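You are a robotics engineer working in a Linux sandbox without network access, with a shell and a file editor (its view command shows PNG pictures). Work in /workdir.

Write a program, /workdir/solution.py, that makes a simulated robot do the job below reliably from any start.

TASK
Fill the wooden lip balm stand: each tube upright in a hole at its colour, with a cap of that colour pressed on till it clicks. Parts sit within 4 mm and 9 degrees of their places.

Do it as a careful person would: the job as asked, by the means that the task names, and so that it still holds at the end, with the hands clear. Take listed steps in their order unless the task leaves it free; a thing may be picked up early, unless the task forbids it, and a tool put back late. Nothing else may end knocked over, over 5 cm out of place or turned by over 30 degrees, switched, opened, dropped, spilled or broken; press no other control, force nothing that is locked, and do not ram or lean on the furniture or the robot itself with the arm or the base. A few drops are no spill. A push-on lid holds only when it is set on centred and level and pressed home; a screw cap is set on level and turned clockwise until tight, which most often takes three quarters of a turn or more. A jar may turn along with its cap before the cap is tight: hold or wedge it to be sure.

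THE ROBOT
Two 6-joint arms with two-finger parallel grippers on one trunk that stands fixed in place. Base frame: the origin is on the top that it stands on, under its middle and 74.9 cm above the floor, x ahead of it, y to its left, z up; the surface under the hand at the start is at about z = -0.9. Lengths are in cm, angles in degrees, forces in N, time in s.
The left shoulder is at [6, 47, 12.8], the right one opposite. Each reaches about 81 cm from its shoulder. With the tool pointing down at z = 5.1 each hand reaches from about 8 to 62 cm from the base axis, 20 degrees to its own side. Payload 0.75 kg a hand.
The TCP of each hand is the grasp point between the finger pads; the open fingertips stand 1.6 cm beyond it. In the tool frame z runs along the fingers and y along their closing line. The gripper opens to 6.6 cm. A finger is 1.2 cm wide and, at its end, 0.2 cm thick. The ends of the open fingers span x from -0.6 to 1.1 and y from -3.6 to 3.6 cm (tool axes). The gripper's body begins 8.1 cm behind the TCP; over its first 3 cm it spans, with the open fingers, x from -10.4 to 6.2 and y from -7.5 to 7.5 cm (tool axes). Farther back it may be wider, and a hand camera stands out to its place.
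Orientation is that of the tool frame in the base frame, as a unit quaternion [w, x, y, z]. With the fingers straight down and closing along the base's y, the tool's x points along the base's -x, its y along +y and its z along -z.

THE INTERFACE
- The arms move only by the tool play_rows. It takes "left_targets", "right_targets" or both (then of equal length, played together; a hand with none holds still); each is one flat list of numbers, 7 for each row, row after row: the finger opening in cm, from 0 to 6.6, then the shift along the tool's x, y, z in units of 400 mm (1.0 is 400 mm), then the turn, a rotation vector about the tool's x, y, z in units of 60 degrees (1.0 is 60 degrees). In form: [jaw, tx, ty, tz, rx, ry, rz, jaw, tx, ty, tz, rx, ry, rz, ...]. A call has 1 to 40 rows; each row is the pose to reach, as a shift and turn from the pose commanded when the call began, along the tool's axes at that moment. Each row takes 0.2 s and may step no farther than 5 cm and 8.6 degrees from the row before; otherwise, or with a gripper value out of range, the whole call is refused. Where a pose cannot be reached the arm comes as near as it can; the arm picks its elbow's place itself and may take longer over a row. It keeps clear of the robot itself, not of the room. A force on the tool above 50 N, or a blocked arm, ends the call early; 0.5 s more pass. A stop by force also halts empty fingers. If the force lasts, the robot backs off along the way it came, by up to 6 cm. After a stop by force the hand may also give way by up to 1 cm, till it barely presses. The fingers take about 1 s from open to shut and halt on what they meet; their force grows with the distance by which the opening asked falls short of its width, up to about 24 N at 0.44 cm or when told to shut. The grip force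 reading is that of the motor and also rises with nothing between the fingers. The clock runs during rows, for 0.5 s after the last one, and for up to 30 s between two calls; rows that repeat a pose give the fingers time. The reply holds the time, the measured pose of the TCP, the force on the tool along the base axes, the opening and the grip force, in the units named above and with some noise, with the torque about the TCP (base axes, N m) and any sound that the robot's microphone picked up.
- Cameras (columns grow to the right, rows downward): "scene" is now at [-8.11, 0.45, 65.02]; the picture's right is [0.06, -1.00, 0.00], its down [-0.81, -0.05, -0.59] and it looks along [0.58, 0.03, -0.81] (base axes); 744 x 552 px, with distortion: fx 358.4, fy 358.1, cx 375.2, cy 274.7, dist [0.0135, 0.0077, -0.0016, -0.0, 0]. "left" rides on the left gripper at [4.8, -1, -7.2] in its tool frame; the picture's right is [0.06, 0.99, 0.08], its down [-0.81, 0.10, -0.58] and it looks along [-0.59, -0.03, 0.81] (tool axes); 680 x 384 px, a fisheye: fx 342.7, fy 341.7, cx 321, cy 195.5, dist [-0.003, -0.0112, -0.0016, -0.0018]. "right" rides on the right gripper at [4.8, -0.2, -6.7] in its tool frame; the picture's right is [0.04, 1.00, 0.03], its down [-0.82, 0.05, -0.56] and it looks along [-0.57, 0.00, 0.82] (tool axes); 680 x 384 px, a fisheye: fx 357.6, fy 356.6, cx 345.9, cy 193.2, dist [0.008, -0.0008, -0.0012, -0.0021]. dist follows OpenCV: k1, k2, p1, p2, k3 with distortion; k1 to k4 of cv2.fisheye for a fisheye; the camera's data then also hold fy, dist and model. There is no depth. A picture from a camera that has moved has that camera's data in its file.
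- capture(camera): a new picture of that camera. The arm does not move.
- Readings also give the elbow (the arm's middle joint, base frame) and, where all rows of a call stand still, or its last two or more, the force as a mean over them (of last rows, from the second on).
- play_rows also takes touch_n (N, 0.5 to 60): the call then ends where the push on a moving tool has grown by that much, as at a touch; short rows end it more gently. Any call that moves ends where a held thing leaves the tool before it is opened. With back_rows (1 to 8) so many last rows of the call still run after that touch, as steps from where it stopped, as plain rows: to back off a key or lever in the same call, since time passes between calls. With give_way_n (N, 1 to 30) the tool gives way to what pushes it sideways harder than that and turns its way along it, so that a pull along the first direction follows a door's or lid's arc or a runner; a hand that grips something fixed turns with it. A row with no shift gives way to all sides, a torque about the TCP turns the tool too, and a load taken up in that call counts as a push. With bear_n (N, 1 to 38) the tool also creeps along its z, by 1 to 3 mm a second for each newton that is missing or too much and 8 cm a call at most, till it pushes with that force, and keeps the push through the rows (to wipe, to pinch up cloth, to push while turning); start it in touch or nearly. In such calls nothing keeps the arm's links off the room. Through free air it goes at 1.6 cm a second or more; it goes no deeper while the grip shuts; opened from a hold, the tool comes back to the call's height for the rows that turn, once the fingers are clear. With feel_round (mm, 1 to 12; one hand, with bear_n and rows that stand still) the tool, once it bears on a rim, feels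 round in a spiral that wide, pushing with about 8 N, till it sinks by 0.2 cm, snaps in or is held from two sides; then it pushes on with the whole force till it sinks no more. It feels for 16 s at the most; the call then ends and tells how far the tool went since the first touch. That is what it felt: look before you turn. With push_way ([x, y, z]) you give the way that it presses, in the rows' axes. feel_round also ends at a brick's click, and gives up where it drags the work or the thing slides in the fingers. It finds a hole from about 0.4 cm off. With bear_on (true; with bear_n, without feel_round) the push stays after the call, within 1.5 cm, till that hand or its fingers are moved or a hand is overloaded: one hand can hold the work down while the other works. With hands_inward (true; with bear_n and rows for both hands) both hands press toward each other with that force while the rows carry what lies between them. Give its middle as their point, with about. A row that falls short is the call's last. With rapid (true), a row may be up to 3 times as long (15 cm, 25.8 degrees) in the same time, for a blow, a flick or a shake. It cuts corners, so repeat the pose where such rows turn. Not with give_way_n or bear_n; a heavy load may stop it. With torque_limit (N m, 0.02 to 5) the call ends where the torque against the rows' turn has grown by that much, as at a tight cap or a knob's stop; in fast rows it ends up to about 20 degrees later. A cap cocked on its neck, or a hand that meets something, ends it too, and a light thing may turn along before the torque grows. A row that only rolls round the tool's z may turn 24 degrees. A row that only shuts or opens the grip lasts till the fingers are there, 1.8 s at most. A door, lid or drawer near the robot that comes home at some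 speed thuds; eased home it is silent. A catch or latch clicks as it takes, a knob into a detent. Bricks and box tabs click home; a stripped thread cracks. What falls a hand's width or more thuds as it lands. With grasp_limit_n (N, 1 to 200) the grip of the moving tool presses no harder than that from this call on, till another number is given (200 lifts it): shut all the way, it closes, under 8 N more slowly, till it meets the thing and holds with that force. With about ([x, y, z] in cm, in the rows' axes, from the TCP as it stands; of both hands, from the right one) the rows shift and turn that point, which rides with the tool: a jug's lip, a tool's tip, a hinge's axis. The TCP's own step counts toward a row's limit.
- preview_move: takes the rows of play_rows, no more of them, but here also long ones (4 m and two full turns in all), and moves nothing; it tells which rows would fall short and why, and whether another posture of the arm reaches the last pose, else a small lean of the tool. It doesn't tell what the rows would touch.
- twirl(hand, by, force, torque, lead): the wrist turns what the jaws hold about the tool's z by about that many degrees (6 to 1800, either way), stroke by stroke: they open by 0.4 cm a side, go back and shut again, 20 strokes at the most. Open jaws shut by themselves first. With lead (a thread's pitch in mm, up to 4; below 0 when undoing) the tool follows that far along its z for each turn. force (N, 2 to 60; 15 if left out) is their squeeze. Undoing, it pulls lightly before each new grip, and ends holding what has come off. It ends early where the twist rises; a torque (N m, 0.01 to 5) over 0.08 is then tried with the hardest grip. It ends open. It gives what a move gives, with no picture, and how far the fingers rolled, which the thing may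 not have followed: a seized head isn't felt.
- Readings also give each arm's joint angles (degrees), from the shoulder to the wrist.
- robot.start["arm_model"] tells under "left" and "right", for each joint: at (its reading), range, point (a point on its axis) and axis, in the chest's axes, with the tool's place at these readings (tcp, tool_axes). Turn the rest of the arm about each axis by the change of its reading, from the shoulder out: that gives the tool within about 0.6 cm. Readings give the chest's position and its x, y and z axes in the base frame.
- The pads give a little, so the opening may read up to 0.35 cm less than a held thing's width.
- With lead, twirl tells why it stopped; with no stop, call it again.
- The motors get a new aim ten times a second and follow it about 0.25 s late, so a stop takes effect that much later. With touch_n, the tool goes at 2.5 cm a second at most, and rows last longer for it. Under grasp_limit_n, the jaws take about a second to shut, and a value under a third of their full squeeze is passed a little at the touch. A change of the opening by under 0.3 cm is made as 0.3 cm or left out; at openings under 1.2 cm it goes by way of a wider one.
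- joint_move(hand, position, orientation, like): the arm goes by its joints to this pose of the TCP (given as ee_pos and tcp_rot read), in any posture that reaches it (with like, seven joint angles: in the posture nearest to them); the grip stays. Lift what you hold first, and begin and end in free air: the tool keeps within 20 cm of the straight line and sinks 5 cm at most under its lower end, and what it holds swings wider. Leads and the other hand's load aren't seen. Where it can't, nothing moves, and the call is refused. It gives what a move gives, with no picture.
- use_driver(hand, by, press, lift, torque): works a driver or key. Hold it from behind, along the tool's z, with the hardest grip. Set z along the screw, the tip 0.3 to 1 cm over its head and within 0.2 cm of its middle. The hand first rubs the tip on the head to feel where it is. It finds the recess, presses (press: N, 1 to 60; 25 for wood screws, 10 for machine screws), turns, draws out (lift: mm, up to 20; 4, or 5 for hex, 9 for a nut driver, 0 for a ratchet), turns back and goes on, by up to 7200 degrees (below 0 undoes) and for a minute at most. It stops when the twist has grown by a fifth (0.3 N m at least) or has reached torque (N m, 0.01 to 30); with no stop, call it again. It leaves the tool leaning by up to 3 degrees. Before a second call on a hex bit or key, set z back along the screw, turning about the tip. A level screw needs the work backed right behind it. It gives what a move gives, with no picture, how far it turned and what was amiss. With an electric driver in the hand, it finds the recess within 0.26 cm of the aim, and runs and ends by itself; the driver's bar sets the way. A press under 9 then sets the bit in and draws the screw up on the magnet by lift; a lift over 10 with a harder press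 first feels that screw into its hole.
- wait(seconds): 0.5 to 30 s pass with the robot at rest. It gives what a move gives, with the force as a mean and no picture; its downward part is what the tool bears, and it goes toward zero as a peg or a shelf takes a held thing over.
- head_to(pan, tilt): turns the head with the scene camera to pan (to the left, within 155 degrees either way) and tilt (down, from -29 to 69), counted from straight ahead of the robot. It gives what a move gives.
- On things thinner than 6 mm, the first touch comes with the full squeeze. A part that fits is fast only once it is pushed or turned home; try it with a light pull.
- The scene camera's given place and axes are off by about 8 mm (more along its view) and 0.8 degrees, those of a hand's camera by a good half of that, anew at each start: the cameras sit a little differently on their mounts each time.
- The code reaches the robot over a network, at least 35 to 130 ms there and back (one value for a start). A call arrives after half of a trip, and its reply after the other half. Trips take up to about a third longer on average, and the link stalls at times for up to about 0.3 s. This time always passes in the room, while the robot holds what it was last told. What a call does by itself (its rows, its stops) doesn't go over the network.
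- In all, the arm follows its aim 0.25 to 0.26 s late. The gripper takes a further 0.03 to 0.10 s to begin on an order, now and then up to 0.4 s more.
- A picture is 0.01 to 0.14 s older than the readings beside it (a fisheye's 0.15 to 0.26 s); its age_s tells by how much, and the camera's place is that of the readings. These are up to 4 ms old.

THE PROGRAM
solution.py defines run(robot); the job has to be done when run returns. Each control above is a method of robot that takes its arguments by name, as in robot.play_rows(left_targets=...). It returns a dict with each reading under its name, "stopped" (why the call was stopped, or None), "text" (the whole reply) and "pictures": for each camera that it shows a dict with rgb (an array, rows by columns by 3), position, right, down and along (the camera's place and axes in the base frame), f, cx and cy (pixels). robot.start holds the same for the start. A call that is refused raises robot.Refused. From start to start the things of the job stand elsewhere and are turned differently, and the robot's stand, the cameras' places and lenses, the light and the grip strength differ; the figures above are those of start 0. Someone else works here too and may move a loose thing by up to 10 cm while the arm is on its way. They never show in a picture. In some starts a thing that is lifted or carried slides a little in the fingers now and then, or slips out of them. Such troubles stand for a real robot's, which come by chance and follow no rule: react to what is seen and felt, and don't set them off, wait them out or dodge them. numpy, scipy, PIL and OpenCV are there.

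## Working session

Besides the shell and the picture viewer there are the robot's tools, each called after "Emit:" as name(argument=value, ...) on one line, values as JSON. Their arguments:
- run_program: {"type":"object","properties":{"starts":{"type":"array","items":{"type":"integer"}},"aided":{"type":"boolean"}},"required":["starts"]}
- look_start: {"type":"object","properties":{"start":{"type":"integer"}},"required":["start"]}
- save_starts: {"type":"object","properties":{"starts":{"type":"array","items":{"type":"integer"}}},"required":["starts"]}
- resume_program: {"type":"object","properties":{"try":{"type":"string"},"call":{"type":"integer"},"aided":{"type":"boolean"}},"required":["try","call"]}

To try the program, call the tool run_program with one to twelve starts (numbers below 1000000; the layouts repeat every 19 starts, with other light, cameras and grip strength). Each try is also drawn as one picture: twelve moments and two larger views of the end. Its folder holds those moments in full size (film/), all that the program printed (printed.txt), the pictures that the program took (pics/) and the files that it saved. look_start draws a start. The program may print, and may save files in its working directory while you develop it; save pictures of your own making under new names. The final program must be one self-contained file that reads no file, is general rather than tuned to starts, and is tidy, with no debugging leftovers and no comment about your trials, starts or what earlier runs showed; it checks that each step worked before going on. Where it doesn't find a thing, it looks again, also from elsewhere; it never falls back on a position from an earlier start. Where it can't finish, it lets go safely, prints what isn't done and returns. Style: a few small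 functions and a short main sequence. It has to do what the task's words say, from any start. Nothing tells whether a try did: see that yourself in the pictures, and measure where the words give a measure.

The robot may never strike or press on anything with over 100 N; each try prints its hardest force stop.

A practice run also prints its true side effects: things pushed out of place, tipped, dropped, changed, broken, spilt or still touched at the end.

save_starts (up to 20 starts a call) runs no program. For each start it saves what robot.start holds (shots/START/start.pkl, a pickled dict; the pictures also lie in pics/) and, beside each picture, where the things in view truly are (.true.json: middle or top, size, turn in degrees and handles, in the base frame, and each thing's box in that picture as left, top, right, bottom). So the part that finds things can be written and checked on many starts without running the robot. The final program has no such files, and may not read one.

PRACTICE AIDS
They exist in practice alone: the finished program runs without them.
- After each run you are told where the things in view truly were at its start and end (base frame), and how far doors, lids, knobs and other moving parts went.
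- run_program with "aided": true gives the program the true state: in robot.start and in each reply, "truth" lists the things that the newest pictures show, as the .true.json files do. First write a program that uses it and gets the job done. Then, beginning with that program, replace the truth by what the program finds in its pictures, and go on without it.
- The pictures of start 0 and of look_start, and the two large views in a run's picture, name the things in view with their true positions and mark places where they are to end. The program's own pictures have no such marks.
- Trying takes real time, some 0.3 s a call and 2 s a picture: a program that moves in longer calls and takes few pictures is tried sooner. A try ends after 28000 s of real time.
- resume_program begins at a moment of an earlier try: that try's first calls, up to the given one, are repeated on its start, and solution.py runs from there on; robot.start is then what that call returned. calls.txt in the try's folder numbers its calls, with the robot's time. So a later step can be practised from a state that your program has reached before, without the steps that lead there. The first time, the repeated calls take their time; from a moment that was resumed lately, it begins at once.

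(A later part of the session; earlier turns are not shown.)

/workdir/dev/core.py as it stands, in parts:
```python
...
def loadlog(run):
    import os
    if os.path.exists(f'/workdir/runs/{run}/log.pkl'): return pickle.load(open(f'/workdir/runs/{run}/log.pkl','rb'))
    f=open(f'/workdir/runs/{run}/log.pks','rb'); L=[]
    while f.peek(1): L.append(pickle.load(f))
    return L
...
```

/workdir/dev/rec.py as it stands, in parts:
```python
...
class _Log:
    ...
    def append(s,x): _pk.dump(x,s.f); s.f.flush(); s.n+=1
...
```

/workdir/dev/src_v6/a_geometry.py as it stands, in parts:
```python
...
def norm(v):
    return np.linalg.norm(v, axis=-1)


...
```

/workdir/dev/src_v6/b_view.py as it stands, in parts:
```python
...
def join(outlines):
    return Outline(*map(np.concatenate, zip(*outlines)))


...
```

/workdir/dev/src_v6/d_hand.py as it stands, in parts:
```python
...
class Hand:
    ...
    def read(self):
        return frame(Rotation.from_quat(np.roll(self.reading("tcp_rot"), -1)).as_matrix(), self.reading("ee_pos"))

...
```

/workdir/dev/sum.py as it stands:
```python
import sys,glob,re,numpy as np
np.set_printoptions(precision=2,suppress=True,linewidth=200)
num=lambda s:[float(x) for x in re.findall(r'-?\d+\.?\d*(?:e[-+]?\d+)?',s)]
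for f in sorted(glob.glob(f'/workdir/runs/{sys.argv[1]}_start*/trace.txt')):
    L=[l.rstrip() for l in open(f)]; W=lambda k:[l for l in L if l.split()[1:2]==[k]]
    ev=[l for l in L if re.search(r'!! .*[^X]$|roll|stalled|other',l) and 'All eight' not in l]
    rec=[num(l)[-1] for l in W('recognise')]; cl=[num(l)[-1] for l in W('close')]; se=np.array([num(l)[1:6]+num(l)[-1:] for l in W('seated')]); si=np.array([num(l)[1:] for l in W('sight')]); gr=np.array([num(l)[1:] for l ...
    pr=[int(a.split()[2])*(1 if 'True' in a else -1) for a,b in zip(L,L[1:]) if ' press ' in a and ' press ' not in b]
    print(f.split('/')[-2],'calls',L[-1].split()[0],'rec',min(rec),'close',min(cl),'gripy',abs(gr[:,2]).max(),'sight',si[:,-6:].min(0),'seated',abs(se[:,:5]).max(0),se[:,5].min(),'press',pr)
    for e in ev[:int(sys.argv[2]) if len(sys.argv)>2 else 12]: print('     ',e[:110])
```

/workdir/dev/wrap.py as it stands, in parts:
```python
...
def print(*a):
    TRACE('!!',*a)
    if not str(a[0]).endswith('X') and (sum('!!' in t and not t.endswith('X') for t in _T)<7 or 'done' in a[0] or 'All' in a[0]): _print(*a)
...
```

Emit:
run_program(starts=[285,286,287,288,289,290,291,292,309,306])

```text
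start 285: the program ran to its end; ended at 1638 s after 1043 calls; force stops 0; side effects: none; picture: runs/022_start285/film.png
truly, at the start (base frame, cm): rose balm tube middle [28.1, 17.1, 3.5], turned 14.0 degrees; rose balm tube middle [32.7, 27.3, 3.5], turned 150.0 degrees; violet balm tube middle [27.5, 21.8, 3.5], turned 28.0 degrees; violet balm tube middle [26.9, 26.6, 3.5], turned 140.0 degrees; lime balm tube middle [33.8, 17.8, 3.5], turned 111.0 degrees; lime balm tube middle [33.2, 22.5, 3.5], turned -63.0 degrees; mango balm tube middle [26.3, 31.4, 3.5], turned -19.0 degrees; mango balm tube middle [32.1, 32.1, 3.5], turned 175.0 degrees; balm cap middle [42.5, -11.2, 0.9], turned 94.0 degrees; balm cap middle [27.8, -20.5, 0.9], turned -136.0 degrees; balm cap middle [39.8, -24.9, 0.9], turned 77.0 degrees; balm cap middle [39.2, -18.3, 0.9], turned -162.0 degrees; balm cap middle [37.9, -33.8, 0.9], turned 51.0 degrees; balm cap middle [41.0, -29.2, 0.9], turned 141.0 degrees; balm cap middle [34.4, -25.7, 0.9], turned -36.0 degrees; balm cap middle [26.0, -11.7, 0.9], turned -66.0 degrees
truly, at the end (base frame, cm): rose balm tube middle [35.3, 7.1, 4.3], turned 36.0 degrees; rose balm tube middle [30.6, 6.6, 4.3], turned 178.0 degrees; violet balm tube middle [35.8, 2.6, 4.3], turned -54.0 degrees; violet balm tube middle [31.2, 2.1, 4.3], turned -169.0 degrees; lime balm tube middle [31.6, -2.6, 4.3], turned 139.0 degrees; lime balm tube middle [36.3, -2.1, 4.3], turned -31.0 degrees; mango balm tube middle [32.1, -7.2, 4.3], turned -117.0 degrees; mango balm tube middle [36.8, -6.6, 4.3], turned -155.0 degrees; balm cap middle [30.6, 6.6, 7.1], turned 44.0 degrees; balm cap middle [35.3, 7.1, 7.1], turned 178.0 degrees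; balm cap middle [35.8, 2.6, 7.1], turned 153.0 degrees; balm cap middle [31.2, 2.1, 7.1], turned 163.0 degrees; balm cap middle [36.3, -2.1, 7.1], turned 31.0 degrees; balm cap middle [31.6, -2.6, 7.1], turned 125.0 degrees; balm cap middle [32.1, -7.2, 7.1], turned 40.0 degrees; balm cap middle [36.8, -6.6, 7.1], turned -18.0 degrees
All eight tubes are in the stand and capped.

start 286: the program ran to its end; ended at 1524 s after 1036 calls; force stops 0; side effects: none; picture: runs/022_start286/film.png
truly, at the start (base frame, cm): rose balm tube middle [30.6, 27.5, 3.6], turned -160.0 degrees; rose balm tube middle [36.3, 27.2, 3.6], turned -43.0 degrees; violet balm tube middle [36.0, 22.4, 3.6], turned -123.0 degrees; violet balm tube middle [30.3, 22.8, 3.6], turned -73.0 degrees; lime balm tube middle [35.8, 17.6, 3.6], turned -49.0 degrees; lime balm tube middle [35.5, 12.9, 3.6], turned 114.0 degrees; mango balm tube middle [30.0, 18.0, 3.6], turned -75.0 degrees; mango balm tube middle [29.7, 13.2, 3.6], turned 20.0 degrees; balm cap middle [31.1, -33.8, 1.0], turned -19.0 degrees; balm cap middle [31.7, -37.0, 1.0], turned -120.0 degrees; balm cap middle [28.0, -27.2, 1.0], turned 36.0 degrees; balm cap middle [25.0, -36.6, 1.0], turned 137.0 degrees; balm cap middle [25.1, -16.3, 1.0], turned 120.0 degrees; balm cap middle [35.1, -25.5, 1.0], turned 163.0 degrees; balm cap middle [24.7, -23.3, 1.0], turned -66.0 degrees; balm cap middle [37.9, -20.5, 1.0], turned 118.0 degrees
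truly, at the end (base frame, cm): rose balm tube middle [30.1, 2.1, 4.4], turned -133.0 degrees; rose balm tube middle [34.7, 1.9, 4.4], turned -45.0 degrees; violet balm tube middle [29.9, -2.5, 4.4], turned -100.0 degrees; violet balm tube middle [34.5, -2.8, 4.4], turned -61.0 degrees; lime balm tube middle [34.2, -7.3, 4.4], turned -29.0 degrees; lime balm tube middle [29.6, -7.1, 4.4], turned 37.0 degrees; mango balm tube middle [29.4, -11.7, 4.4], turned -24.0 degrees; mango balm tube middle [34.1, -11.9, 4.4], turned -46.0 degrees; balm cap middle [30.1, 2.1, 7.1], turned -49.0 degrees; balm cap middle [34.7, 1.9, 7.1], turned -13.0 degrees; balm cap middle [34.5, -2.8, 7.1], turned 4.0 degrees; balm cap middle [29.9, -2.5, 7.1], turned -104.0 degrees; balm cap middle [29.6, -7.1, 7.1], turned 147.0 degrees; balm cap middle [34.2, -7.3, 7.1], turned 134.0 degrees; balm cap middle [34.1, -11.9, 7.1], turned -109.0 degrees; balm cap middle [29.4, -11.7, 7.1], turned 96.0 degrees
All eight tubes are in the stand and capped.

start 287: the program ran to its end; ended at 1693 s after 1057 calls; force stops 0; side effects: none; picture: runs/022_start287/film.png
truly, at the start (base frame, cm): mango balm tube middle [30.5, 18.0, 3.7], turned -10.0 degrees; mango balm tube middle [30.0, 22.6, 3.7], turned -178.0 degrees; lime balm tube middle [24.0, 26.6, 3.7], turned 83.0 degrees; lime balm tube middle [29.5, 27.2, 3.7], turned 71.0 degrees; rose balm tube middle [31.0, 13.4, 3.7], turned -49.0 degrees; rose balm tube middle [25.5, 12.8, 3.7], turned 143.0 degrees; violet balm tube middle [25.0, 17.4, 3.7], turned -149.0 degrees; violet balm tube middle [24.5, 22.0, 3.7], turned -113.0 degrees; balm cap middle [31.9, -32.7, 1.2], turned -67.0 degrees; balm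 cap middle [35.2, -40.4, 1.2], turned -122.0 degrees; balm cap middle [29.6, -23.5, 1.2], turned 134.0 degrees; balm cap middle [39.0, -13.6, 1.2], turned -89.0 degrees; balm cap middle [24.0, -15.0, 1.2], turned -48.0 degrees; balm cap middle [33.9, -26.9, 1.2], turned -142.0 degrees; balm cap middle [24.8, -40.5, 1.2], turned 141.0 degrees; balm cap middle [36.9, -22.6, 1.2], turned 103.0 degrees
truly, at the end (base frame, cm): mango balm tube middle [32.1, 3.1, 4.5], turned 15.0 degrees; mango balm tube middle [27.6, 2.6, 4.5], turned -142.0 degrees; lime balm tube middle [32.5, -1.3, 4.5], turned 122.0 degrees; lime balm tube middle [28.2, -1.9, 4.5], turned -5.0 degrees; rose balm tube middle [33.0, -5.7, 4.5], turned -108.0 degrees; rose balm tube middle [28.6, -6.3, 4.5], turned 91.0 degrees; violet balm tube middle [33.5, -10.2, 4.5], turned -99.0 degrees; violet balm tube middle [29.0, -10.6, 4.5], turned -54.0 degrees; balm cap middle [32.1, 3.1, 7.1], turned -102.0 degrees; balm cap middle [27.6, 2.6, 7.1], turned -20.0 degrees; balm cap middle [28.2, -1.9, 7.1], turned 91.0 degrees; balm cap middle [32.5, -1.3, 7.1], turned -150.0 degrees; balm cap middle [33.0, -5.7, 7.1], turned 6.0 degrees; balm cap middle [28.6, -6.3, 7.1], turned -63.0 degrees; balm cap middle [33.5, -10.2, 7.1], turned -80.0 degrees; balm cap middle [29.0, -10.6, 7.1], turned 77.0 degrees
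cap 1: the part has moved
All eight tubes are in the stand and capped.

start 288: the program ran to its end; ended at 1600 s after 1004 calls; force stops 0; side effects: none; picture: runs/022_start288/film.png
truly, at the start (base frame, cm): rose balm tube middle [34.5, 31.1, 3.9], turned 121.0 degrees; rose balm tube middle [28.7, 26.4, 3.9], turned -56.0 degrees; violet balm tube middle [28.8, 36.1, 3.9], turned -78.0 degrees; violet balm tube middle [28.6, 21.6, 3.9], turned 34.0 degrees; lime balm tube middle [34.4, 21.5, 3.9], turned 33.0 degrees; lime balm tube middle [34.6, 36.0, 3.9], turned 12.0 degrees; mango balm tube middle [34.4, 26.3, 3.9], turned -172.0 degrees; mango balm tube middle [28.7, 31.2, 3.9], turned -91.0 degrees; balm cap middle [22.8, -11.7, 1.3], turned -125.0 degrees; balm cap middle [31.1, -25.1, 1.3], turned -102.0 degrees; balm cap middle [22.2, -20.9, 1.3], turned -53.0 degrees; balm cap middle [20.9, -17.7, 1.3], turned -174.0 degrees; balm cap middle [31.2, -28.2, 1.3], turned -170.0 degrees; balm cap middle [34.0, -19.3, 1.3], turned 141.0 degrees; balm cap middle [22.6, -34.2, 1.3], turned 144.0 degrees; balm cap middle [38.7, -13.9, 1.3], turned 50.0 degrees
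truly, at the end (base frame, cm): rose balm tube middle [29.7, 10.7, 4.7], turned 149.0 degrees; rose balm tube middle [34.3, 10.6, 4.7], turned -36.0 degrees; violet balm tube middle [29.6, 6.1, 4.7], turned -28.0 degrees; violet balm tube middle [34.2, 6.0, 4.7], turned -38.0 degrees; lime balm tube middle [34.1, 1.3, 4.7], turned 38.0 degrees; lime balm tube middle [29.4, 1.4, 4.7], turned 32.0 degrees; mango balm tube middle [29.4, -3.2, 4.7], turned -148.0 degrees; mango balm tube middle [34.1, -3.2, 4.7], turned 157.0 degrees; balm cap middle [34.3, 10.6, 7.4], turned -76.0 degrees; balm cap middle [29.7, 10.7, 7.4], turned -131.0 degrees; balm cap middle [29.6, 6.1, 7.4], turned -110.0 degrees; balm cap middle [34.2, 6.0, 7.4], turned 129.0 degrees; balm cap middle [29.4, 1.4, 7.4], turned 152.0 degrees; balm cap middle [34.1, 1.3, 7.4], turned -160.0 degrees; balm cap middle [29.4, -3.2, 7.4], turned -106.0 degrees; balm cap middle [34.1, -3.2, 7.4], turned 18.0 degrees
All eight tubes are in the stand and capped.

start 289: the program ran to its end; ended at 1677 s after 1062 calls; force stops 0; side effects: none; picture: runs/022_start289/film.png
truly, at the start (base frame, cm): mango balm tube middle [32.7, 14.0, 3.6], turned 38.0 degrees; mango balm tube middle [32.6, 28.7, 3.6], turned 119.0 degrees; violet balm tube middle [32.7, 18.9, 3.6], turned 121.0 degrees; violet balm tube middle [32.6, 23.8, 3.6], turned -151.0 degrees; rose balm tube middle [26.9, 14.0, 3.6], turned -119.0 degrees; rose balm tube middle [26.8, 18.9, 3.6], turned 83.0 degrees; lime balm tube middle [26.7, 28.6, 3.6], turned 80.0 degrees; lime balm tube middle [26.7, 23.7, 3.6], turned -143.0 degrees; balm cap middle [33.9, -28.9, 0.9], turned -14.0 degrees; balm cap middle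 [25.0, -16.8, 0.9], turned 131.0 degrees; balm cap middle [36.0, -20.3, 0.9], turned 157.0 degrees; balm cap middle [31.0, -35.1, 0.9], turned -22.0 degrees; balm cap middle [26.0, -34.2, 0.9], turned -44.0 degrees; balm cap middle [31.2, -39.7, 0.9], turned -54.0 degrees; balm cap middle [24.6, -27.3, 0.9], turned 176.0 degrees; balm cap middle [40.4, -24.3, 0.9], turned -37.0 degrees
truly, at the end (base frame, cm): mango balm tube middle [27.8, 2.9, 4.4], turned 73.0 degrees; mango balm tube middle [32.6, 3.0, 4.4], turned 117.0 degrees; violet balm tube middle [32.6, -1.7, 4.4], turned 136.0 degrees; violet balm tube middle [28.0, -1.7, 4.4], turned -126.0 degrees; rose balm tube middle [32.8, -6.3, 4.4], turned 171.0 degrees; rose balm tube middle [28.0, -6.4, 4.4], turned 7.0 degrees; lime balm tube middle [28.2, -11.1, 4.4], turned 97.0 degrees; lime balm tube middle [32.9, -11.1, 4.4], turned 150.0 degrees; balm cap middle [27.8, 2.9, 7.2], turned -43.0 degrees; balm cap middle [32.6, 3.0, 7.2], turned 85.0 degrees; balm cap middle [32.6, -1.7, 7.2], turned 121.0 degrees; balm cap middle [28.0, -1.7, 7.2], turned -47.0 degrees; balm cap middle [32.8, -6.3, 7.2], turned -83.0 degrees; balm cap middle [28.0, -6.4, 7.2], turned 55.0 degrees; balm cap middle [32.9, -11.1, 7.2], turned 129.0 degrees; balm cap middle [28.2, -11.1, 7.2], turned 36.0 degrees
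All eight tubes are in the stand and capped.

start 290: the program ran to its end; ended at 1669 s after 1055 calls; force stops 0; side effects: none; picture: runs/022_start290/film.png
truly, at the start (base frame, cm): rose balm tube middle [36.4, 23.1, 4.2], turned 157.0 degrees; rose balm tube middle [30.9, 28.5, 4.2], turned 134.0 degrees; violet balm tube middle [36.0, 18.2, 4.2], turned 34.0 degrees; violet balm tube middle [30.5, 23.6, 4.2], turned -128.0 degrees; lime balm tube middle [36.8, 28.0, 4.2], turned 94.0 degrees; lime balm tube middle [37.2, 32.9, 4.2], turned 175.0 degrees; mango balm tube middle [31.3, 33.4, 4.2], turned -12.0 degrees; mango balm tube middle [30.1, 18.6, 4.2], turned -153.0 degrees; balm cap middle [21.6, -11.3, 1.5], turned -66.0 degrees; balm cap middle [33.5, -23.3, 1.5], turned -147.0 degrees; balm cap middle [25.2, -29.3, 1.5], turned -79.0 degrees; balm cap middle [28.3, -37.9, 1.5], turned -68.0 degrees; balm cap middle [31.0, -25.2, 1.5], turned 92.0 degrees; balm cap middle [17.0, -21.9, 0.6], turned 131.0 degrees; balm cap middle [16.0, -30.4, 0.6], turned 149.0 degrees; balm cap middle [32.6, -18.0, 1.5], turned -93.0 degrees
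truly, at the end (base frame, cm): rose balm tube middle [35.0, 7.3, 5.0], turned 165.0 degrees; rose balm tube middle [30.3, 7.7, 5.0], turned 167.0 degrees; violet balm tube middle [29.8, 2.9, 5.0], turned -47.0 degrees; violet balm tube middle [34.6, 2.5, 5.0], turned -120.0 degrees; lime balm tube middle [34.3, -2.2, 5.0], turned -1.0 degrees; lime balm tube middle [29.6, -1.8, 5.0], turned -161.0 degrees; mango balm tube middle [33.8, -6.9, 5.0], turned 3.0 degrees; mango balm tube middle [29.2, -6.6, 5.0], turned -131.0 degrees; balm cap middle [35.0, 7.3, 7.9], turned -94.0 degrees; balm cap middle [30.3, 7.7, 7.9], turned -94.0 degrees; balm cap middle [34.6, 2.5, 7.9], turned -128.0 degrees; balm cap middle [29.8, 2.9, 7.9], turned -107.0 degrees; balm cap middle [29.6, -1.8, 7.9], turned 51.0 degrees; balm cap middle [34.3, -2.2, 7.9], turned -166.0 degrees; balm cap middle [33.8, -6.9, 7.9], turned 42.0 degrees; balm cap middle [29.2, -6.6, 7.9], turned -136.0 degrees
All eight tubes are in the stand and capped.

start 291: the program ran to its end; ended at 1717 s after 1051 calls; force stops 0; side effects: none; picture: runs/022_start291/film.png
truly, at the start (base frame, cm): mango balm tube middle [21.8, 26.0, 4.4], turned -107.0 degrees; mango balm tube middle [21.5, 31.0, 4.4], turned 96.0 degrees; rose balm tube middle [27.8, 26.3, 4.4], turned -74.0 degrees; rose balm tube middle [27.5, 31.3, 4.4], turned 7.0 degrees; violet balm tube middle [22.1, 21.0, 4.4], turned 140.0 degrees; violet balm tube middle [28.3, 16.4, 4.4], turned 2.0 degrees; lime balm tube middle [22.4, 16.0, 4.4], turned -152.0 degrees; lime balm tube middle [28.1, 21.4, 4.4], turned 18.0 degrees; balm cap middle [21.1, -17.8, 1.7], turned -31.0 degrees; balm cap middle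 [22.2, -30.7, 1.7], turned 174.0 degrees; balm cap middle [26.4, -25.0, 1.7], turned -177.0 degrees; balm cap middle [33.9, -20.4, 1.7], turned -125.0 degrees; balm cap middle [29.9, -15.8, 1.7], turned 150.0 degrees; balm cap middle [30.3, -35.0, 1.7], turned 176.0 degrees; balm cap middle [29.3, -31.0, 1.7], turned 40.0 degrees; balm cap middle [29.4, -22.3, 1.7], turned -71.0 degrees
truly, at the end (base frame, cm): mango balm tube middle [25.2, 4.8, 5.2], turned 168.0 degrees; mango balm tube middle [20.4, 3.9, 5.2], turned -176.0 degrees; rose balm tube middle [26.2, 0.1, 5.2], turned 48.0 degrees; rose balm tube middle [21.4, -0.9, 5.2], turned 62.0 degrees; violet balm tube middle [27.1, -4.6, 5.2], turned -174.0 degrees; violet balm tube middle [22.4, -5.7, 5.2], turned -55.0 degrees; lime balm tube middle [28.2, -9.3, 5.2], turned -104.0 degrees; lime balm tube middle [23.4, -10.2, 5.2], turned -40.0 degrees; balm cap middle [20.4, 3.9, 8.1], turned 54.0 degrees; balm cap middle [25.2, 4.8, 8.1], turned 107.0 degrees; balm cap middle [26.2, 0.1, 8.1], turned -109.0 degrees; balm cap middle [21.4, -0.9, 8.1], turned -59.0 degrees; balm cap middle [22.4, -5.7, 8.1], turned 108.0 degrees; balm cap middle [27.1, -4.6, 8.1], turned 150.0 degrees; balm cap middle [28.2, -9.3, 8.1], turned -4.0 degrees; balm cap middle [23.4, -10.2, 8.1], turned -113.0 degrees
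tube 4: the tube or its seat cannot be made out
cap 1: the part is gone
All eight tubes are in the stand and capped.

start 292: the program ran to its end; ended at 1643 s after 1101 calls; force stops 0; side effects: none; picture: runs/022_start292/film.png
truly, at the start (base frame, cm): mango balm tube middle [28.5, 15.0, 3.9], turned -13.0 degrees; mango balm tube middle [34.5, 15.3, 3.9], turned 177.0 degrees; lime balm tube middle [28.0, 25.0, 3.9], turned 71.0 degrees; lime balm tube middle [27.8, 29.9, 3.9], turned -152.0 degrees; rose balm tube middle [33.8, 30.2, 3.9], turned -133.0 degrees; rose balm tube middle [28.3, 20.0, 3.9], turned 159.0 degrees; violet balm tube middle [34.3, 20.3, 3.9], turned 164.0 degrees; violet balm tube middle [34.0, 25.3, 3.9], turned 107.0 degrees; balm cap middle [36.3, -20.1, 1.2], turned -127.0 degrees; balm cap middle [25.0, -30.2, 1.2], turned -60.0 degrees; balm cap middle [35.4, -29.9, 1.2], turned -126.0 degrees; balm cap middle [32.0, -40.9, 1.2], turned -66.0 degrees; balm cap middle [37.3, -24.2, 1.2], turned -31.0 degrees; balm cap middle [32.4, -32.3, 1.2], turned 108.0 degrees; balm cap middle [28.1, -25.3, 1.2], turned -14.0 degrees; balm cap middle [30.1, -19.0, 1.2], turned -81.0 degrees
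truly, at the end (base frame, cm): mango balm tube middle [30.1, 4.0, 4.7], turned 19.0 degrees; mango balm tube middle [35.0, 4.3, 4.7], turned -170.0 degrees; lime balm tube middle [35.2, -0.6, 4.7], turned 110.0 degrees; lime balm tube middle [30.5, -0.7, 4.7], turned -114.0 degrees; rose balm tube middle [30.5, -5.6, 4.7], turned -114.0 degrees; rose balm tube middle [35.3, -5.4, 4.7], turned 94.0 degrees; violet balm tube middle [30.9, -10.3, 4.7], turned 102.0 degrees; violet balm tube middle [35.7, -10.1, 4.7], turned 37.0 degrees; balm cap middle [35.0, 4.3, 7.6], turned -167.0 degrees; balm cap middle [30.2, 4.0, 7.6], turned 22.0 degrees; balm cap middle [30.5, -0.7, 7.6], turned -136.0 degrees; balm cap middle [35.2, -0.6, 7.6], turned 40.0 degrees; balm cap middle [30.5, -5.6, 7.6], turned 43.0 degrees; balm cap middle [35.3, -5.4, 7.6], turned -162.0 degrees; balm cap middle [30.9, -10.3, 7.6], turned -57.0 degrees; balm cap middle [35.7, -10.1, 7.6], turned -118.0 degrees
All eight tubes are in the stand and capped.

start 309: the program ran to its end; ended at 1947 s after 1248 calls; force stops 0; side effects: none; picture: runs/022_start309/film.png
truly, at the start (base frame, cm): rose balm tube middle [36.4, 23.1, 4.2], turned 157.0 degrees; rose balm tube middle [30.9, 28.5, 4.2], turned 134.0 degrees; violet balm tube middle [36.0, 18.2, 4.2], turned 34.0 degrees; violet balm tube middle [30.5, 23.6, 4.2], turned -128.0 degrees; lime balm tube middle [36.8, 28.0, 4.2], turned 94.0 degrees; lime balm tube middle [37.2, 33.0, 4.2], turned 175.0 degrees; mango balm tube middle [31.3, 33.4, 4.2], turned -12.0 degrees; mango balm tube middle [30.1, 18.6, 4.2], turned -153.0 degrees; balm cap middle [21.6, -11.3, 1.5], turned -66.0 degrees; balm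 cap middle [33.5, -23.3, 1.5], turned -147.0 degrees; balm cap middle [25.2, -29.3, 1.5], turned -79.0 degrees; balm cap middle [28.3, -37.9, 1.5], turned -68.0 degrees; balm cap middle [31.1, -25.2, 1.5], turned 92.0 degrees; balm cap middle [17.0, -21.9, 0.6], turned 131.0 degrees; balm cap middle [16.0, -30.4, 0.6], turned 149.0 degrees; balm cap middle [32.6, -18.0, 1.5], turned -93.0 degrees
truly, at the end (base frame, cm): rose balm tube middle [30.4, 7.4, 5.0], turned -176.0 degrees; rose balm tube middle [35.1, 7.0, 5.0], turned 146.0 degrees; violet balm tube middle [30.0, 2.8, 5.0], turned -34.0 degrees; violet balm tube middle [34.7, 2.4, 5.0], turned -117.0 degrees; lime balm tube middle [29.6, -2.0, 5.0], turned 4.0 degrees; lime balm tube middle [34.4, -2.4, 5.0], turned -176.0 degrees; mango balm tube middle [34.0, -7.1, 5.0], turned 4.0 degrees; mango balm tube middle [29.2, -6.7, 5.0], turned 129.0 degrees; balm cap middle [35.1, 7.0, 7.9], turned -28.0 degrees; balm cap middle [30.4, 7.4, 7.9], turned -138.0 degrees; balm cap middle [34.7, 2.4, 7.9], turned 16.0 degrees; balm cap middle [30.0, 2.8, 7.9], turned 45.0 degrees; balm cap middle [29.6, -2.0, 7.9], turned 39.0 degrees; balm cap middle [34.4, -2.4, 7.9], turned -169.0 degrees; balm cap middle [34.0, -7.1, 7.9], turned 45.0 degrees; balm cap middle [29.2, -6.7, 7.9], turned -133.0 degrees
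All eight tubes are in the stand and capped.

start 306: the program ran to its end; ended at 1576 s after 1039 calls; force stops 0; side effects: none; picture: runs/022_start306/film.png
truly, at the start (base frame, cm): mango balm tube middle [30.5, 18.0, 3.7], turned -10.0 degrees; mango balm tube middle [30.0, 22.6, 3.7], turned -178.0 degrees; lime balm tube middle [24.0, 26.6, 3.7], turned 83.0 degrees; lime balm tube middle [29.5, 27.2, 3.7], turned 71.0 degrees; rose balm tube middle [31.0, 13.4, 3.7], turned -49.0 degrees; rose balm tube middle [25.5, 12.8, 3.7], turned 143.0 degrees; violet balm tube middle [25.0, 17.4, 3.7], turned -149.0 degrees; violet balm tube middle [24.5, 22.0, 3.7], turned -113.0 degrees; balm cap middle [31.9, -32.7, 1.2], turned -67.0 degrees; balm cap middle [35.2, -40.4, 1.2], turned -122.0 degrees; balm cap middle [29.6, -23.5, 1.2], turned 134.0 degrees; balm cap middle [39.0, -13.6, 1.2], turned -89.0 degrees; balm cap middle [24.0, -15.0, 1.2], turned -48.0 degrees; balm cap middle [33.9, -26.9, 1.2], turned -142.0 degrees; balm cap middle [24.8, -40.5, 1.2], turned 141.0 degrees; balm cap middle [36.9, -22.6, 1.2], turned 103.0 degrees
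truly, at the end (base frame, cm): mango balm tube middle [27.5, 2.3, 4.5], turned 22.0 degrees; mango balm tube middle [32.0, 2.8, 4.5], turned -161.0 degrees; lime balm tube middle [32.5, -1.4, 4.5], turned 144.0 degrees; lime balm tube middle [28.0, -2.0, 4.5], turned 110.0 degrees; rose balm tube middle [33.1, -5.9, 4.5], turned -11.0 degrees; rose balm tube middle [28.7, -6.4, 4.5], turned -173.0 degrees; violet balm tube middle [33.6, -10.3, 4.5], turned -102.0 degrees; violet balm tube middle [29.2, -10.8, 4.5], turned -57.0 degrees; balm cap middle [32.0, 2.8, 7.1], turned -84.0 degrees; balm cap middle [27.5, 2.3, 7.1], turned -139.0 degrees; balm cap middle [28.0, -2.0, 7.1], turned 91.0 degrees; balm cap middle [32.5, -1.4, 7.1], turned -12.0 degrees; balm cap middle [28.7, -6.4, 7.1], turned 2.0 degrees; balm cap middle [33.1, -5.9, 7.1], turned 167.0 degrees; balm cap middle [33.6, -10.3, 7.1], turned -81.0 degrees; balm cap middle [29.2, -10.8, 7.1], turned 178.0 degrees
All eight tubes are in the stand and capped.
```

```bash
cd /workdir && python3 dev/sum.py 022 0 | cut -c1-175; for s in runs/02[12]_*; do echo -n "$(basename $s | cut -c10-):$(grep -c stalled $s/trace.txt) "; done; echo; grep -E "loose" runs/022_start291/trace.txt | cut -c1-90; grep -E "stalled|=====" runs/022_start309/trace.txt | cut -c1-70 | grep -B1 stalled
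```

```text
022_start285 calls 1043 rec 0.73 close 0.64 gripy 0.18 sight [0.38 0.38 0.47 0.7  0.69 0.55] seated [0.11 0.14 0.07 0.78 0.31] 0.84 press [22, 22, 22, 22, 26, 34, 14, 14]
022_start286 calls 1036 rec 0.74 close 0.66 gripy 0.16 sight [0.4  0.34 0.38 0.6  0.77 0.51] seated [0.13 0.18 0.07 0.56 0.59] 0.85 press [18, 14, 18, 14, 14, 14, 14, 18]
022_start287 calls 1057 rec 0.71 close 0.0 gripy 0.19 sight [0.42 0.32 0.17 0.45 0.77 0.46] seated [0.08 0.14 0.06 0.87 0.74] 0.74 press [14, 30, 14, 26, 30, 14, 22, 18]
022_start288 calls 1004 rec 0.69 close 0.66 gripy 0.19 sight [0.42 0.38 0.4  0.63 0.78 0.54] seated [0.07 0.11 0.06 0.63 0.46] 0.82 press [18, 26, 26, 26, 18, 26, 30, 30]
022_start289 calls 1062 rec 0.73 close 0.6 gripy 0.22 sight [0.36 0.34 0.   0.47 0.73 0.27] seated [0.14 0.16 0.07 0.65 0.62] 0.81 press [10, 14, 10, 14, 10, 14, 10, 6]
022_start290 calls 1055 rec 0.74 close 0.6 gripy 0.16 sight [0.42 0.34 0.37 0.63 0.75 0.54] seated [0.12 0.12 0.08 0.66 0.45] 0.78 press [26, 14, 14, 26, 30, 30, 30, 14]
022_start291 calls 1051 rec 0.73 close 0.74 gripy 0.19 sight [0.46 0.32 0.   0.   0.75 0.  ] seated [0.14 0.08 0.07 0.66 0.65] 0.04 press [6, 6, 6, 6, 6, 10, 10, 10]
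022_start292 calls 1101 rec 0.68 close 0.56 gripy 0.16 sight [0.42 0.38 0.23 0.5  0.77 0.38] seated [0.12 0.15 0.06 0.53 0.59] 0.74 press [30, 22, 30, 30, 18, 26, 26, 30]
022_start306 calls 1039 rec 0.71 close 0.59 gripy 0.24 sight [0.4  0.38 0.27 0.44 0.77 0.37] seated [0.12 0.12 0.07 0.65 0.73] 0.73 press [10, 10, 14, 14, 14, 10, 10, 14]
022_start309 calls 1248 rec 0.66 close 0.63 gripy 0.19 sight [0.42 0.34 0.   0.57 0.79 0.32] seated [0.11 0.19 0.09 1.01 0.79] 0.77 press [-22, 26, -18, 22, 22, 18, -26, 22, -
120:1 134:0 152:1 178:0 195:2 211:0 213:0 231:0 285:1 286:3 287:1 288:0 289:2 290:0 291:1 292:1 306:2 309:2 
24 loose RRrrVVvvLLllMMmm [27.62 -2.9   3.5   4.22  1.04]
25 loose RRrrVVvvLLllMMmm [27.61 -2.9   3.5   4.21  1.04]
84 loose RRrrVVvvLLllMmm [27.6  -2.88  3.5   4.33  1.04]
140 loose RRrrVVvvLLllmm [27.61 -2.88  3.5   4.29  1.04]
196 loose RrrVVvvLLllmm [27.61 -2.88  3.5   4.29  1.04]
245 loose RrrVVvvLLllMmm [24.97 -3.38  3.5  12.58  1.04]
256 loose RrrVVvvLLllMmm [24.96 -3.38  3.5  12.67  1.04]
331 loose rrVVvvLLllMmm [24.97 -3.4   3.5  12.6   1.04]
389 loose rrVvvLLllMmm [24.96 -3.41  3.5  12.64  1.04]
459 loose rrvvLLllMmm [24.97 -3.43  3.5  12.58  1.04]
528 loose rrvvLllMmm [24.96 -3.41  3.5  12.62  1.04]
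590 loose rrvvllMmm [24.95 -3.41  3.5  12.64  1.04]
599 loose rrvvllMmm [24.95 -3.41  3.5  12.61  1.04]
658 loose rrvvllMm [24.95 -3.41  3.5  12.63  1.04]
711 loose rrvvllM [24.95 -3.41  3.5  12.59  1.04]
767 loose rvvllM [24.95 -3.41  3.5  12.6   1.05]
826 loose vvllM [24.95 -3.42  3.5  12.59  1.05]
882 loose vll [24.96 -3.42  3.5  12.57  1.05]
936 loose llM [24.95 -3.42  3.5  12.62  1.05]
991 loose l [24.94 -3.43  3.5  12.56  1.05]
139 ===== tube 2
193 stalled [-0.02 -0.16  0.07] [-0.1  1.   5.2]
--
280 ===== tube 4
329 stalled [ 0.07 -0.08 -0.04] [-1.9  1.5  3.4]
```

```bash
cd /workdir && awk '$1>=195 && $1<=300' runs/022_start291/trace.txt | cut -c1-150; cat dev/rows.py; python3 dev/rows.py 022_start291 212 240 | cut -c1-170; grep -E "press" runs/022_start309/trace.txt | head -12 | cut -c1-90
```

```text
195 ===== tube 3
196 loose RrrVVvvLLllmm [27.61 -2.88  3.5   4.29  1.04]
196 found tube [ 2.5  27.    0.45] [0.0, 9.3, 9.3]
204 recognise tube rose [ 2.49 27.36  0.37] 0 0.77
204 plan 0 to 0 [2.3  2.3  4.23] lean 15 [-35.   7. 119. -18.  49.  79.] [-62.  40.  70.  -4.  56.  15.]
208 close 3.2 [-0.03  0.    0.14 -0.86  0.09 -0.01] 52 0.76
222 down [-0.04  0.07  0.03]
223 gripped 1.47 [0.55 0.1  2.15] [-0.24 -0.01 -0.97]
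228 other -15 118
228 other 118 118
228 other 118 118
228 sight [ 0.5   0.12 -0.86] [ 0.36 -0.02  1.77] [-0.03 -1.11] [0.63 0.54] [0. 0.] 0.85 0.0
228 !! tube 4: the tube or its seat cannot be made out
244 ===== tube 3
245 loose RrrVVvvLLllMmm [24.97 -3.38  3.5  12.58  1.04]
253 seated [-0.05  0.03 -0.   -0.15 -0.26  0.  ] [0.   0.03 0.06] 0.04
255 ===== tube 3
256 loose RrrVVvvLLllMmm [24.96 -3.38  3.5  12.67  1.04]
256 found tube [16.   17.5   0.44] [0.0, 9.3, 9.3]
262 recognise tube rose [16.54 17.72  0.11] 0 0.9
262 plan 0 to 0 [2.3  2.3  4.23] lean 15 [-37.  25.  96. -13.  49.  51.] [-67.  38.  73.   2.  54.  -8.]
266 close 3.2 [ 0.02  0.08  0.12 -0.25 -0.2  -0.  ] 95 0.89
283 down [-0.07  0.08 -0.05]
284 gripped 1.45 [0.47 0.02 2.11] [-0.25 -0.01 -0.97]
289 sight [0.3  0.15 1.14] [0.03 0.04 0.23] [-1.16  0.42] [0.73 0.5 ] [0.67 1.  ] 0.95 0.77
293 sight [-0.06  0.14  0.42] [-0.05  0.    0.06] [ 0.28 -0.09] [0.69 0.51] [0.43 0.73] 0.93 0.54
299 lined [ 0.01 -0.05  0.46]
exec(open('/workdir/dev/core.py').read())
r=Replay(sys.argv[1])
for i in range(int(sys.argv[2]),int(sys.argv[3])+1):
    n,kw,o=r.log[i]
    if n!='play_rows': print(i,n,kw); continue
    s=list(kw)[0].split('_')[0]; rows=np.reshape(kw[s+'_targets'],(-1,7))
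    print(i,s[0],len(rows),np.array(o[s+'_ee_pos']),'F',np.array(o[s+'_contact_force']),'q',np.array(o[s+'_joint angles'])[[0,1,3,4,5,6]],o[s+'_opening'],o['stopped'] or '',*re.findall('heard.*',o['text']))
212 l 1 [27.8  26.12 11.4 ] F [-0.1 -0.1 -0.5] q [ 32.8 -14.  130.3  21.1  53.  -80.2] 3.17 
213 l 1 [27.78 26.07 11.42] F [ 0.9 -1.1 -0.7] q [ 32.8 -14.  130.3  21.3  53.  -80.3] 3.17 
214 l 1 [27.73 26.08 11.02] F [-0.8  0.2  0.8] q [ 32.8 -13.2 130.3  21.2  53.  -80. ] 3.17 
215 l 1 [27.75 26.06 10.63] F [-0.5  0.4  0.4] q [ 32.8 -12.5 130.3  21.3  52.9 -80. ] 3.17 
216 l 1 [27.64 26.09  9.98] F [-1.1  0.2  0.3] q [ 32.8 -11.2 130.3  21.5  52.9 -80.1] 3.17 
217 l 1 [27.7  26.01  9.66] F [-0.6 -0.1  0.2] q [ 32.8 -10.5 130.3  21.6  52.7 -80.5] 3.17 
218 l 1 [27.66 26.12  9.17] F [-1.3  0.   0.5] q [ 32.8  -9.6 130.3  21.4  52.6 -80.2] 3.17 
219 l 1 [27.74 26.07  8.72] F [-1.1 -0.3  0.2] q [ 32.8  -8.7 130.3  21.5  52.2 -80.2] 3.17 
220 l 1 [27.81 26.11  8.2 ] F [-1.4  0.7  0.4] q [ 32.9  -7.8 130.3  21.3  51.9 -80.2] 3.17 
221 l 1 [27.92 26.03  7.82] F [-0.5  1.  -0.7] q [ 32.8  -7.  130.3  21.5  51.3 -80.2] 3.17 
222 l 1 [27.81 26.13  7.33] F [-1.  0.  0.] q [ 32.9  -6.1 130.3  21.4  51.5 -80.3] 3.17 
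223 l 3 [27.76 26.09  7.32] F [-0.4  0.6 -0.7] q [ 32.9  -6.  130.3  21.6  51.6 -80.4] 1.47 
224 l 9 [27.76 25.99 10.04] F [0.2 0.4 0.3] q [ 32.8  -9.1 127.7  20.5  56.6 -78.7] 1.23 
225 l 26 [29.39  0.47 10.78] F [ 1.6 -1.7 -0.9] q [ 60.7  25.   79.4   7.7  61.5 -15.2] 1.23 
226 r 16 [21.77 -9.47 13.04] F [ 0.3  0.5 -1. ] q [ 78.5  -4.7 125.2 -46.6  33.1  69.6] 6.6 
227 capture {'camera': 'left'}
228 capture {'camera': 'right'}
229 r 16 [ 22.65 -35.05  25.39] F [-1.3 -1.5 -0.2] q [ 26.9 -35.5 117.5   9.   88.9 -19.5] 6.6 
230 l 22 [36.24 19.41  8.83] F [-0.9  0.8 -1. ] q [ 45.3   7.9 108.7  -7.6  51.9  53.1] 1.23 
231 l 1 [36.63 19.21  8.91] F [ 0.   1.  -0.5] q [ 45.3   7.9 108.7  -8.2  50.8  53.1] 1.23 
232 l 1 [36.68 19.19  8.93] F [ 1.7 -0.5 -0.2] q [ 45.3   7.9 108.7  -8.3  50.7  53.1] 1.23 
233 l 1 [36.78 19.29  8.95] F [ 0.5 -0.1  0.2] q [ 45.3   7.9 108.7  -8.8  50.6  53.1] 1.23 
234 l 1 [36.76 19.32  8.94] F [ 0.8  0.4 -1. ] q [ 45.3   7.9 108.7  -8.8  50.7  53.1] 1.23 
235 l 1 [36.7  19.17  8.94] F [ 1.3 -1.2  0.1] q [ 45.3   7.9 108.7  -8.4  50.5  53.1] 1.23 
236 l 1 [36.64 19.28  8.92] F [ 0.  -0.5 -1. ] q [ 45.3   7.9 108.7  -8.5  50.9  53.1] 1.23 
237 l 1 [36.7  19.25  8.92] F [-0.1 -0.1 -0.5] q [ 45.3   7.9 108.7  -8.6  50.7  53.1] 1.23 
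238 l 1 [36.66 19.36  8.6 ] F [-1.4  0.9  0.6] q [ 45.3   8.3 108.7  -8.7  50.9  53.1] 1.23 
239 l 1 [36.63 19.34  8.28] F [-1.   0.6  0.5] q [ 45.3   8.8 108.7  -8.5  50.8  53. ] 1.23 
240 l 1 [36.63 19.4   8.02] F [-1.9  2.   6.1] q [ 45.3   9.2 108.6  -8.7  50.9  53. ] 1.23 
609 press 6 [-1.6 -3.4  6.2] [ 0.07  0.16 -0.02] False
610 press 10 [-0.2 -0.4 15.1] [ 0.07  0.18 -0.06] False
611 press 14 [-0.5 -2.  17.2] [ 0.04  0.17 -0.09] False
612 press 18 [-0.5 -1.4 18.9] [ 0.05  0.2  -0.1 ] False
613 press 22 [-0.4  1.3 15.7] [-0.23 -0.13 -2.14] False
639 press 6 [-2.1  1.5  6.5] [ 0.06 -0.1  -0.01] False
640 press 10 [ 0.  -0.6 14.3] [ 0.05 -0.08 -0.03] False
641 press 14 [-0.7  0.3 18.6] [ 0.04 -0.05 -0.05] False
642 press 18 [ 0.   0.4 20.7] [ 0.04 -0.04 -0.05] False
643 press 22 [ 0.2  0.5 22.9] [ 0.03 -0.02 -0.08] False
644 press 26 [ 0.   0.2 26.3] [ 0.    0.01 -0.16] True
700 press 6 [2.  2.1 5.5] [-0.04  0.   -0.2 ] False
```

```bash
cd /workdir && cat > dev/t51.py <<'E'
exec(open('/workdir/dev/core.py').read())
num=lambda s:[float(x) for x in re.findall(r'-?\d+\.?\d*(?:e[-+]?\d+)?',s)]
N=0
for f in sorted(glob.glob('/workdir/runs/*/trace.txt')):
    run=f.split('/')[-2]
    if run[:3]<sys.argv[1]: continue
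    L=[l.split() for l in open(f)]; log=[(n,kw,{k:v for k,v in o.items() if k not in('pictures','truth')}) for n,kw,o in loadlog(run)]; out=[]
    for k,l in enumerate(L):
        if l[1]=='=====': kind=l[2]
        if l[1]!='gripped': continue
        N+=1; i=int(l[0]); s=list(log[i][1])[0].split('_')[0]
        nx=[m for m in L[k+1:k+6] if m[1]!='other'][:1]
        if not nx: continue
        m=nx[0]; op=[log[j][2].get(s+'_opening') for j in (i,i+1,i+2)]; P=[np.array(log[j][2][s+'_ee_pos']) for j in (i,i+1,i+2)]
        if m[1]=='sight':
            x=num(' '.join(m))
            if norm(np.array(x[4:7]))>(.75 if kind=='tube' else .5): out.append(f'{kind[0]}{i} slid {x[4]:.1f},{x[6]:.1f} op{op}')
        elif 'held' in m:
            j=int(m[0]); out.append(f'{kind[0]}{i} lost in {j-i} at {norm(P[j-i]-P[0]):.1f}cm {log[j][2]["time"]-log[i][2]["time"]:.1f}s' if j-i<3 else f'{kind[0]} lost late')
    if out: print(run,*out,sep=' | ')
print(N)
E
python3 dev/t51.py 012 | sed 's/_start/:/'
```

```text
013:39 | c1359 lost in 1 at 2.5cm 1.6s | c1634 lost in 2 at 12.5cm 3.8s
013:42 | t564 lost in 2 at 9.8cm 3.8s
013:43 | c2073 lost in 2 at 15.5cm 10.6s | c2130 lost in 2 at 14.0cm 4.6s
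013:44 | t499 lost in 2 at 10.1cm 4.0s | t728 lost in 2 at 4.7cm 10.4s | c1670 lost in 2 at 13.1cm 4.0s
013:45 | t536 lost in 2 at 9.6cm 3.8s | t575 lost in 2 at 9.8cm 3.8s | c964 lost in 2 at 13.1cm 4.6s | c1040 lost in 2 at 13.1cm 3.9s | c1098 lost in 2 at 11.3cm 3.8s
014:60 | c lost late
014:61 | t643 lost in 2 at 9.6cm 3.9s
014:63 | c844 lost in 2 at 14.2cm 3.8s
014:79 | c1100 lost in 2 at 13.0cm 3.8s | c1252 lost in 2 at 10.9cm 3.5s | c lost late
022:291 | t223 slid 0.4,1.8 op[1.47, 1.23, 1.23]
1247
```

```bash
cd /workdir && for r in 009 012 013 014 015 017 021 022; do echo -n "$r: "; for d in runs/${r}_*; do echo -n "$(cat $d/trace.txt 2>/dev/null | grep -c -i 'held') "; done; echo; done; grep -h -i held runs/015*/trace.txt runs/017*/trace.txt | head -5; grep -h -i -B3 held runs/014_start60/trace.txt | cut -c1-140 | head -12
python3 - <<'E'
import glob,re,numpy as np
num=lambda s:[float(x) for x in re.findall(r'-?\d+\.?\d*(?:e[-+]?\d+)?',s)]
for f in sorted(glob.glob('/workdir/runs/0[12][1257]_*/trace.txt')):
    if f.split('/')[-2][:3] in('011','012'): continue
    L=[l for l in open(f) if ' other ' not in l]; T=[];C=[]
    for a,b in zip(L,L[1:]):
        if '=====' in a: kind=a.split()[2]
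        if ' gripped ' in a and ' sight ' in b: x=num(b); (T if kind=='tube' else C).append([x[3],np.hypot(x[4],x[6]),np.hypot(x[7],x[8])])
    T,C=np.array(T),np.array(C)
    if T[:,1].max()>.55 or C[:,1].max()>.35: print(f.split('/')[-2],'tube minh %.2f slid %.2f tilt %.1f'%(T[:,0].min(),*T[:,1:].max(0)),'| cap minh %.2f slid %.2f tilt %.1f'%(C[:,0].min(),*C[:,1:].max(0)))
E
```

```text
009: 1 2 2 0 2 0 
012: 0 0 0 0 0 0 
013: 0 0 0 2 0 0 1 2 3 5 
014: 0 0 0 1 1 0 1 0 0 0 0 3 
015: 0 0 0 0 0 0 0 0 
017: 0 0 0 0 0 0 
021: 0 0 0 0 0 0 0 0 
022: 0 0 0 0 0 0 0 0 0 0 
754 plan 0 to 0 [-2.29  6.86  4.74] lean 35 [  22.   17.  124.   55.   42. -117.] [70. 47. 60. -9. 39. 15.]
757 close 3.2 [ 0.03  0.11 -0.03 -0.02  0.08  0.  ] 28
769 gripped 1.57 [0.38 0.01 1.33] [-0.58 -0.   -0.82]
773 !! cap 1: stopped in row 7 (right hand): the held thing left the tool; the commanded pose is now the measured one
022_start291 tube minh -0.86 slid 1.81 tilt 1.2 | cap minh 0.46 slid 0.13 tilt 2.6
```

```bash
cd /workdir && cat > dev/t52.py <<'E'
import glob,re,sys,numpy as np
np.set_printoptions(precision=2,suppress=True,linewidth=200)
num=lambda s:[float(x) for x in re.findall(r'-?\d+\.?\d*(?:e[-+]?\d+)?',s)]
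D={'tube':[],'cap':[]}
for f in sorted(glob.glob(f'/workdir/runs/{sys.argv[1]}_*/trace.txt')):
    L=[l for l in open(f) if ' other ' not in l]; P=np.array([num(l[l.index('['):]) for l in L if ' loose ' in l])
    for a,b in zip(L,L[1:]):
        if '=====' in a: kind,hole=a.split()[2:4]
        if ' gripped ' in a and ' sight ' in b: x=num(b); D[kind].append([int(hole),*x[1:4],x[6],*x[-6:]])
    print(f.split('/')[-2][9:],'%.1f/%.1f'%(np.linalg.norm(P[:,:2]-P[0,:2],axis=1).max(),abs(P[:,3]-P[0,3]).max()),end='  ')
print()
for k,d in D.items():
    d=np.array(d); print(k,'height pct',np.percentile(d[:,3],[0,1,5,25,50,75,100]),'by hole',np.array([d[d[:,0]==h,3].mean() for h in range(8)]),'xy',np.percentile(np.hypot(d[:,1],d[:,2]),[50,90,100]),'shown',np.percentile(d[:,5:],3,axis=0))
E
python3 dev/t52.py '02[12]'
```

```text
120 0.1/0.7  134 0.1/0.3  152 0.1/0.6  178 0.1/0.5  195 0.1/0.1  211 0.1/0.2  213 0.1/0.2  231 0.1/0.2  285 0.3/1.1  286 0.3/0.8  287 0.1/0.5  288 0.3/0.4  289 0.2/1.0  290 0.2/0.4  291 2.7/8.4  292 0.2/0.2  306 0.1/1.7  309 0.0/0.3  
tube height pct [-0.86  0.17  0.4   0.84  1.09  1.37  1.78] by hole [1.38 1.51 1.16 0.89 1.04 0.91 1.06 0.62] xy [0.35 0.58 0.81] shown [0.5  0.38 0.   0.7  0.85 0.37]
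cap height pct [0.01 0.21 0.51 0.87 1.12 1.42 1.87] by hole [1.07 0.64 1.21 0.85 1.36 0.98 1.51 1.28] xy [0.28 0.51 0.86] shown [0.42 0.37 0.48 0.5  0.76 0.58]
```

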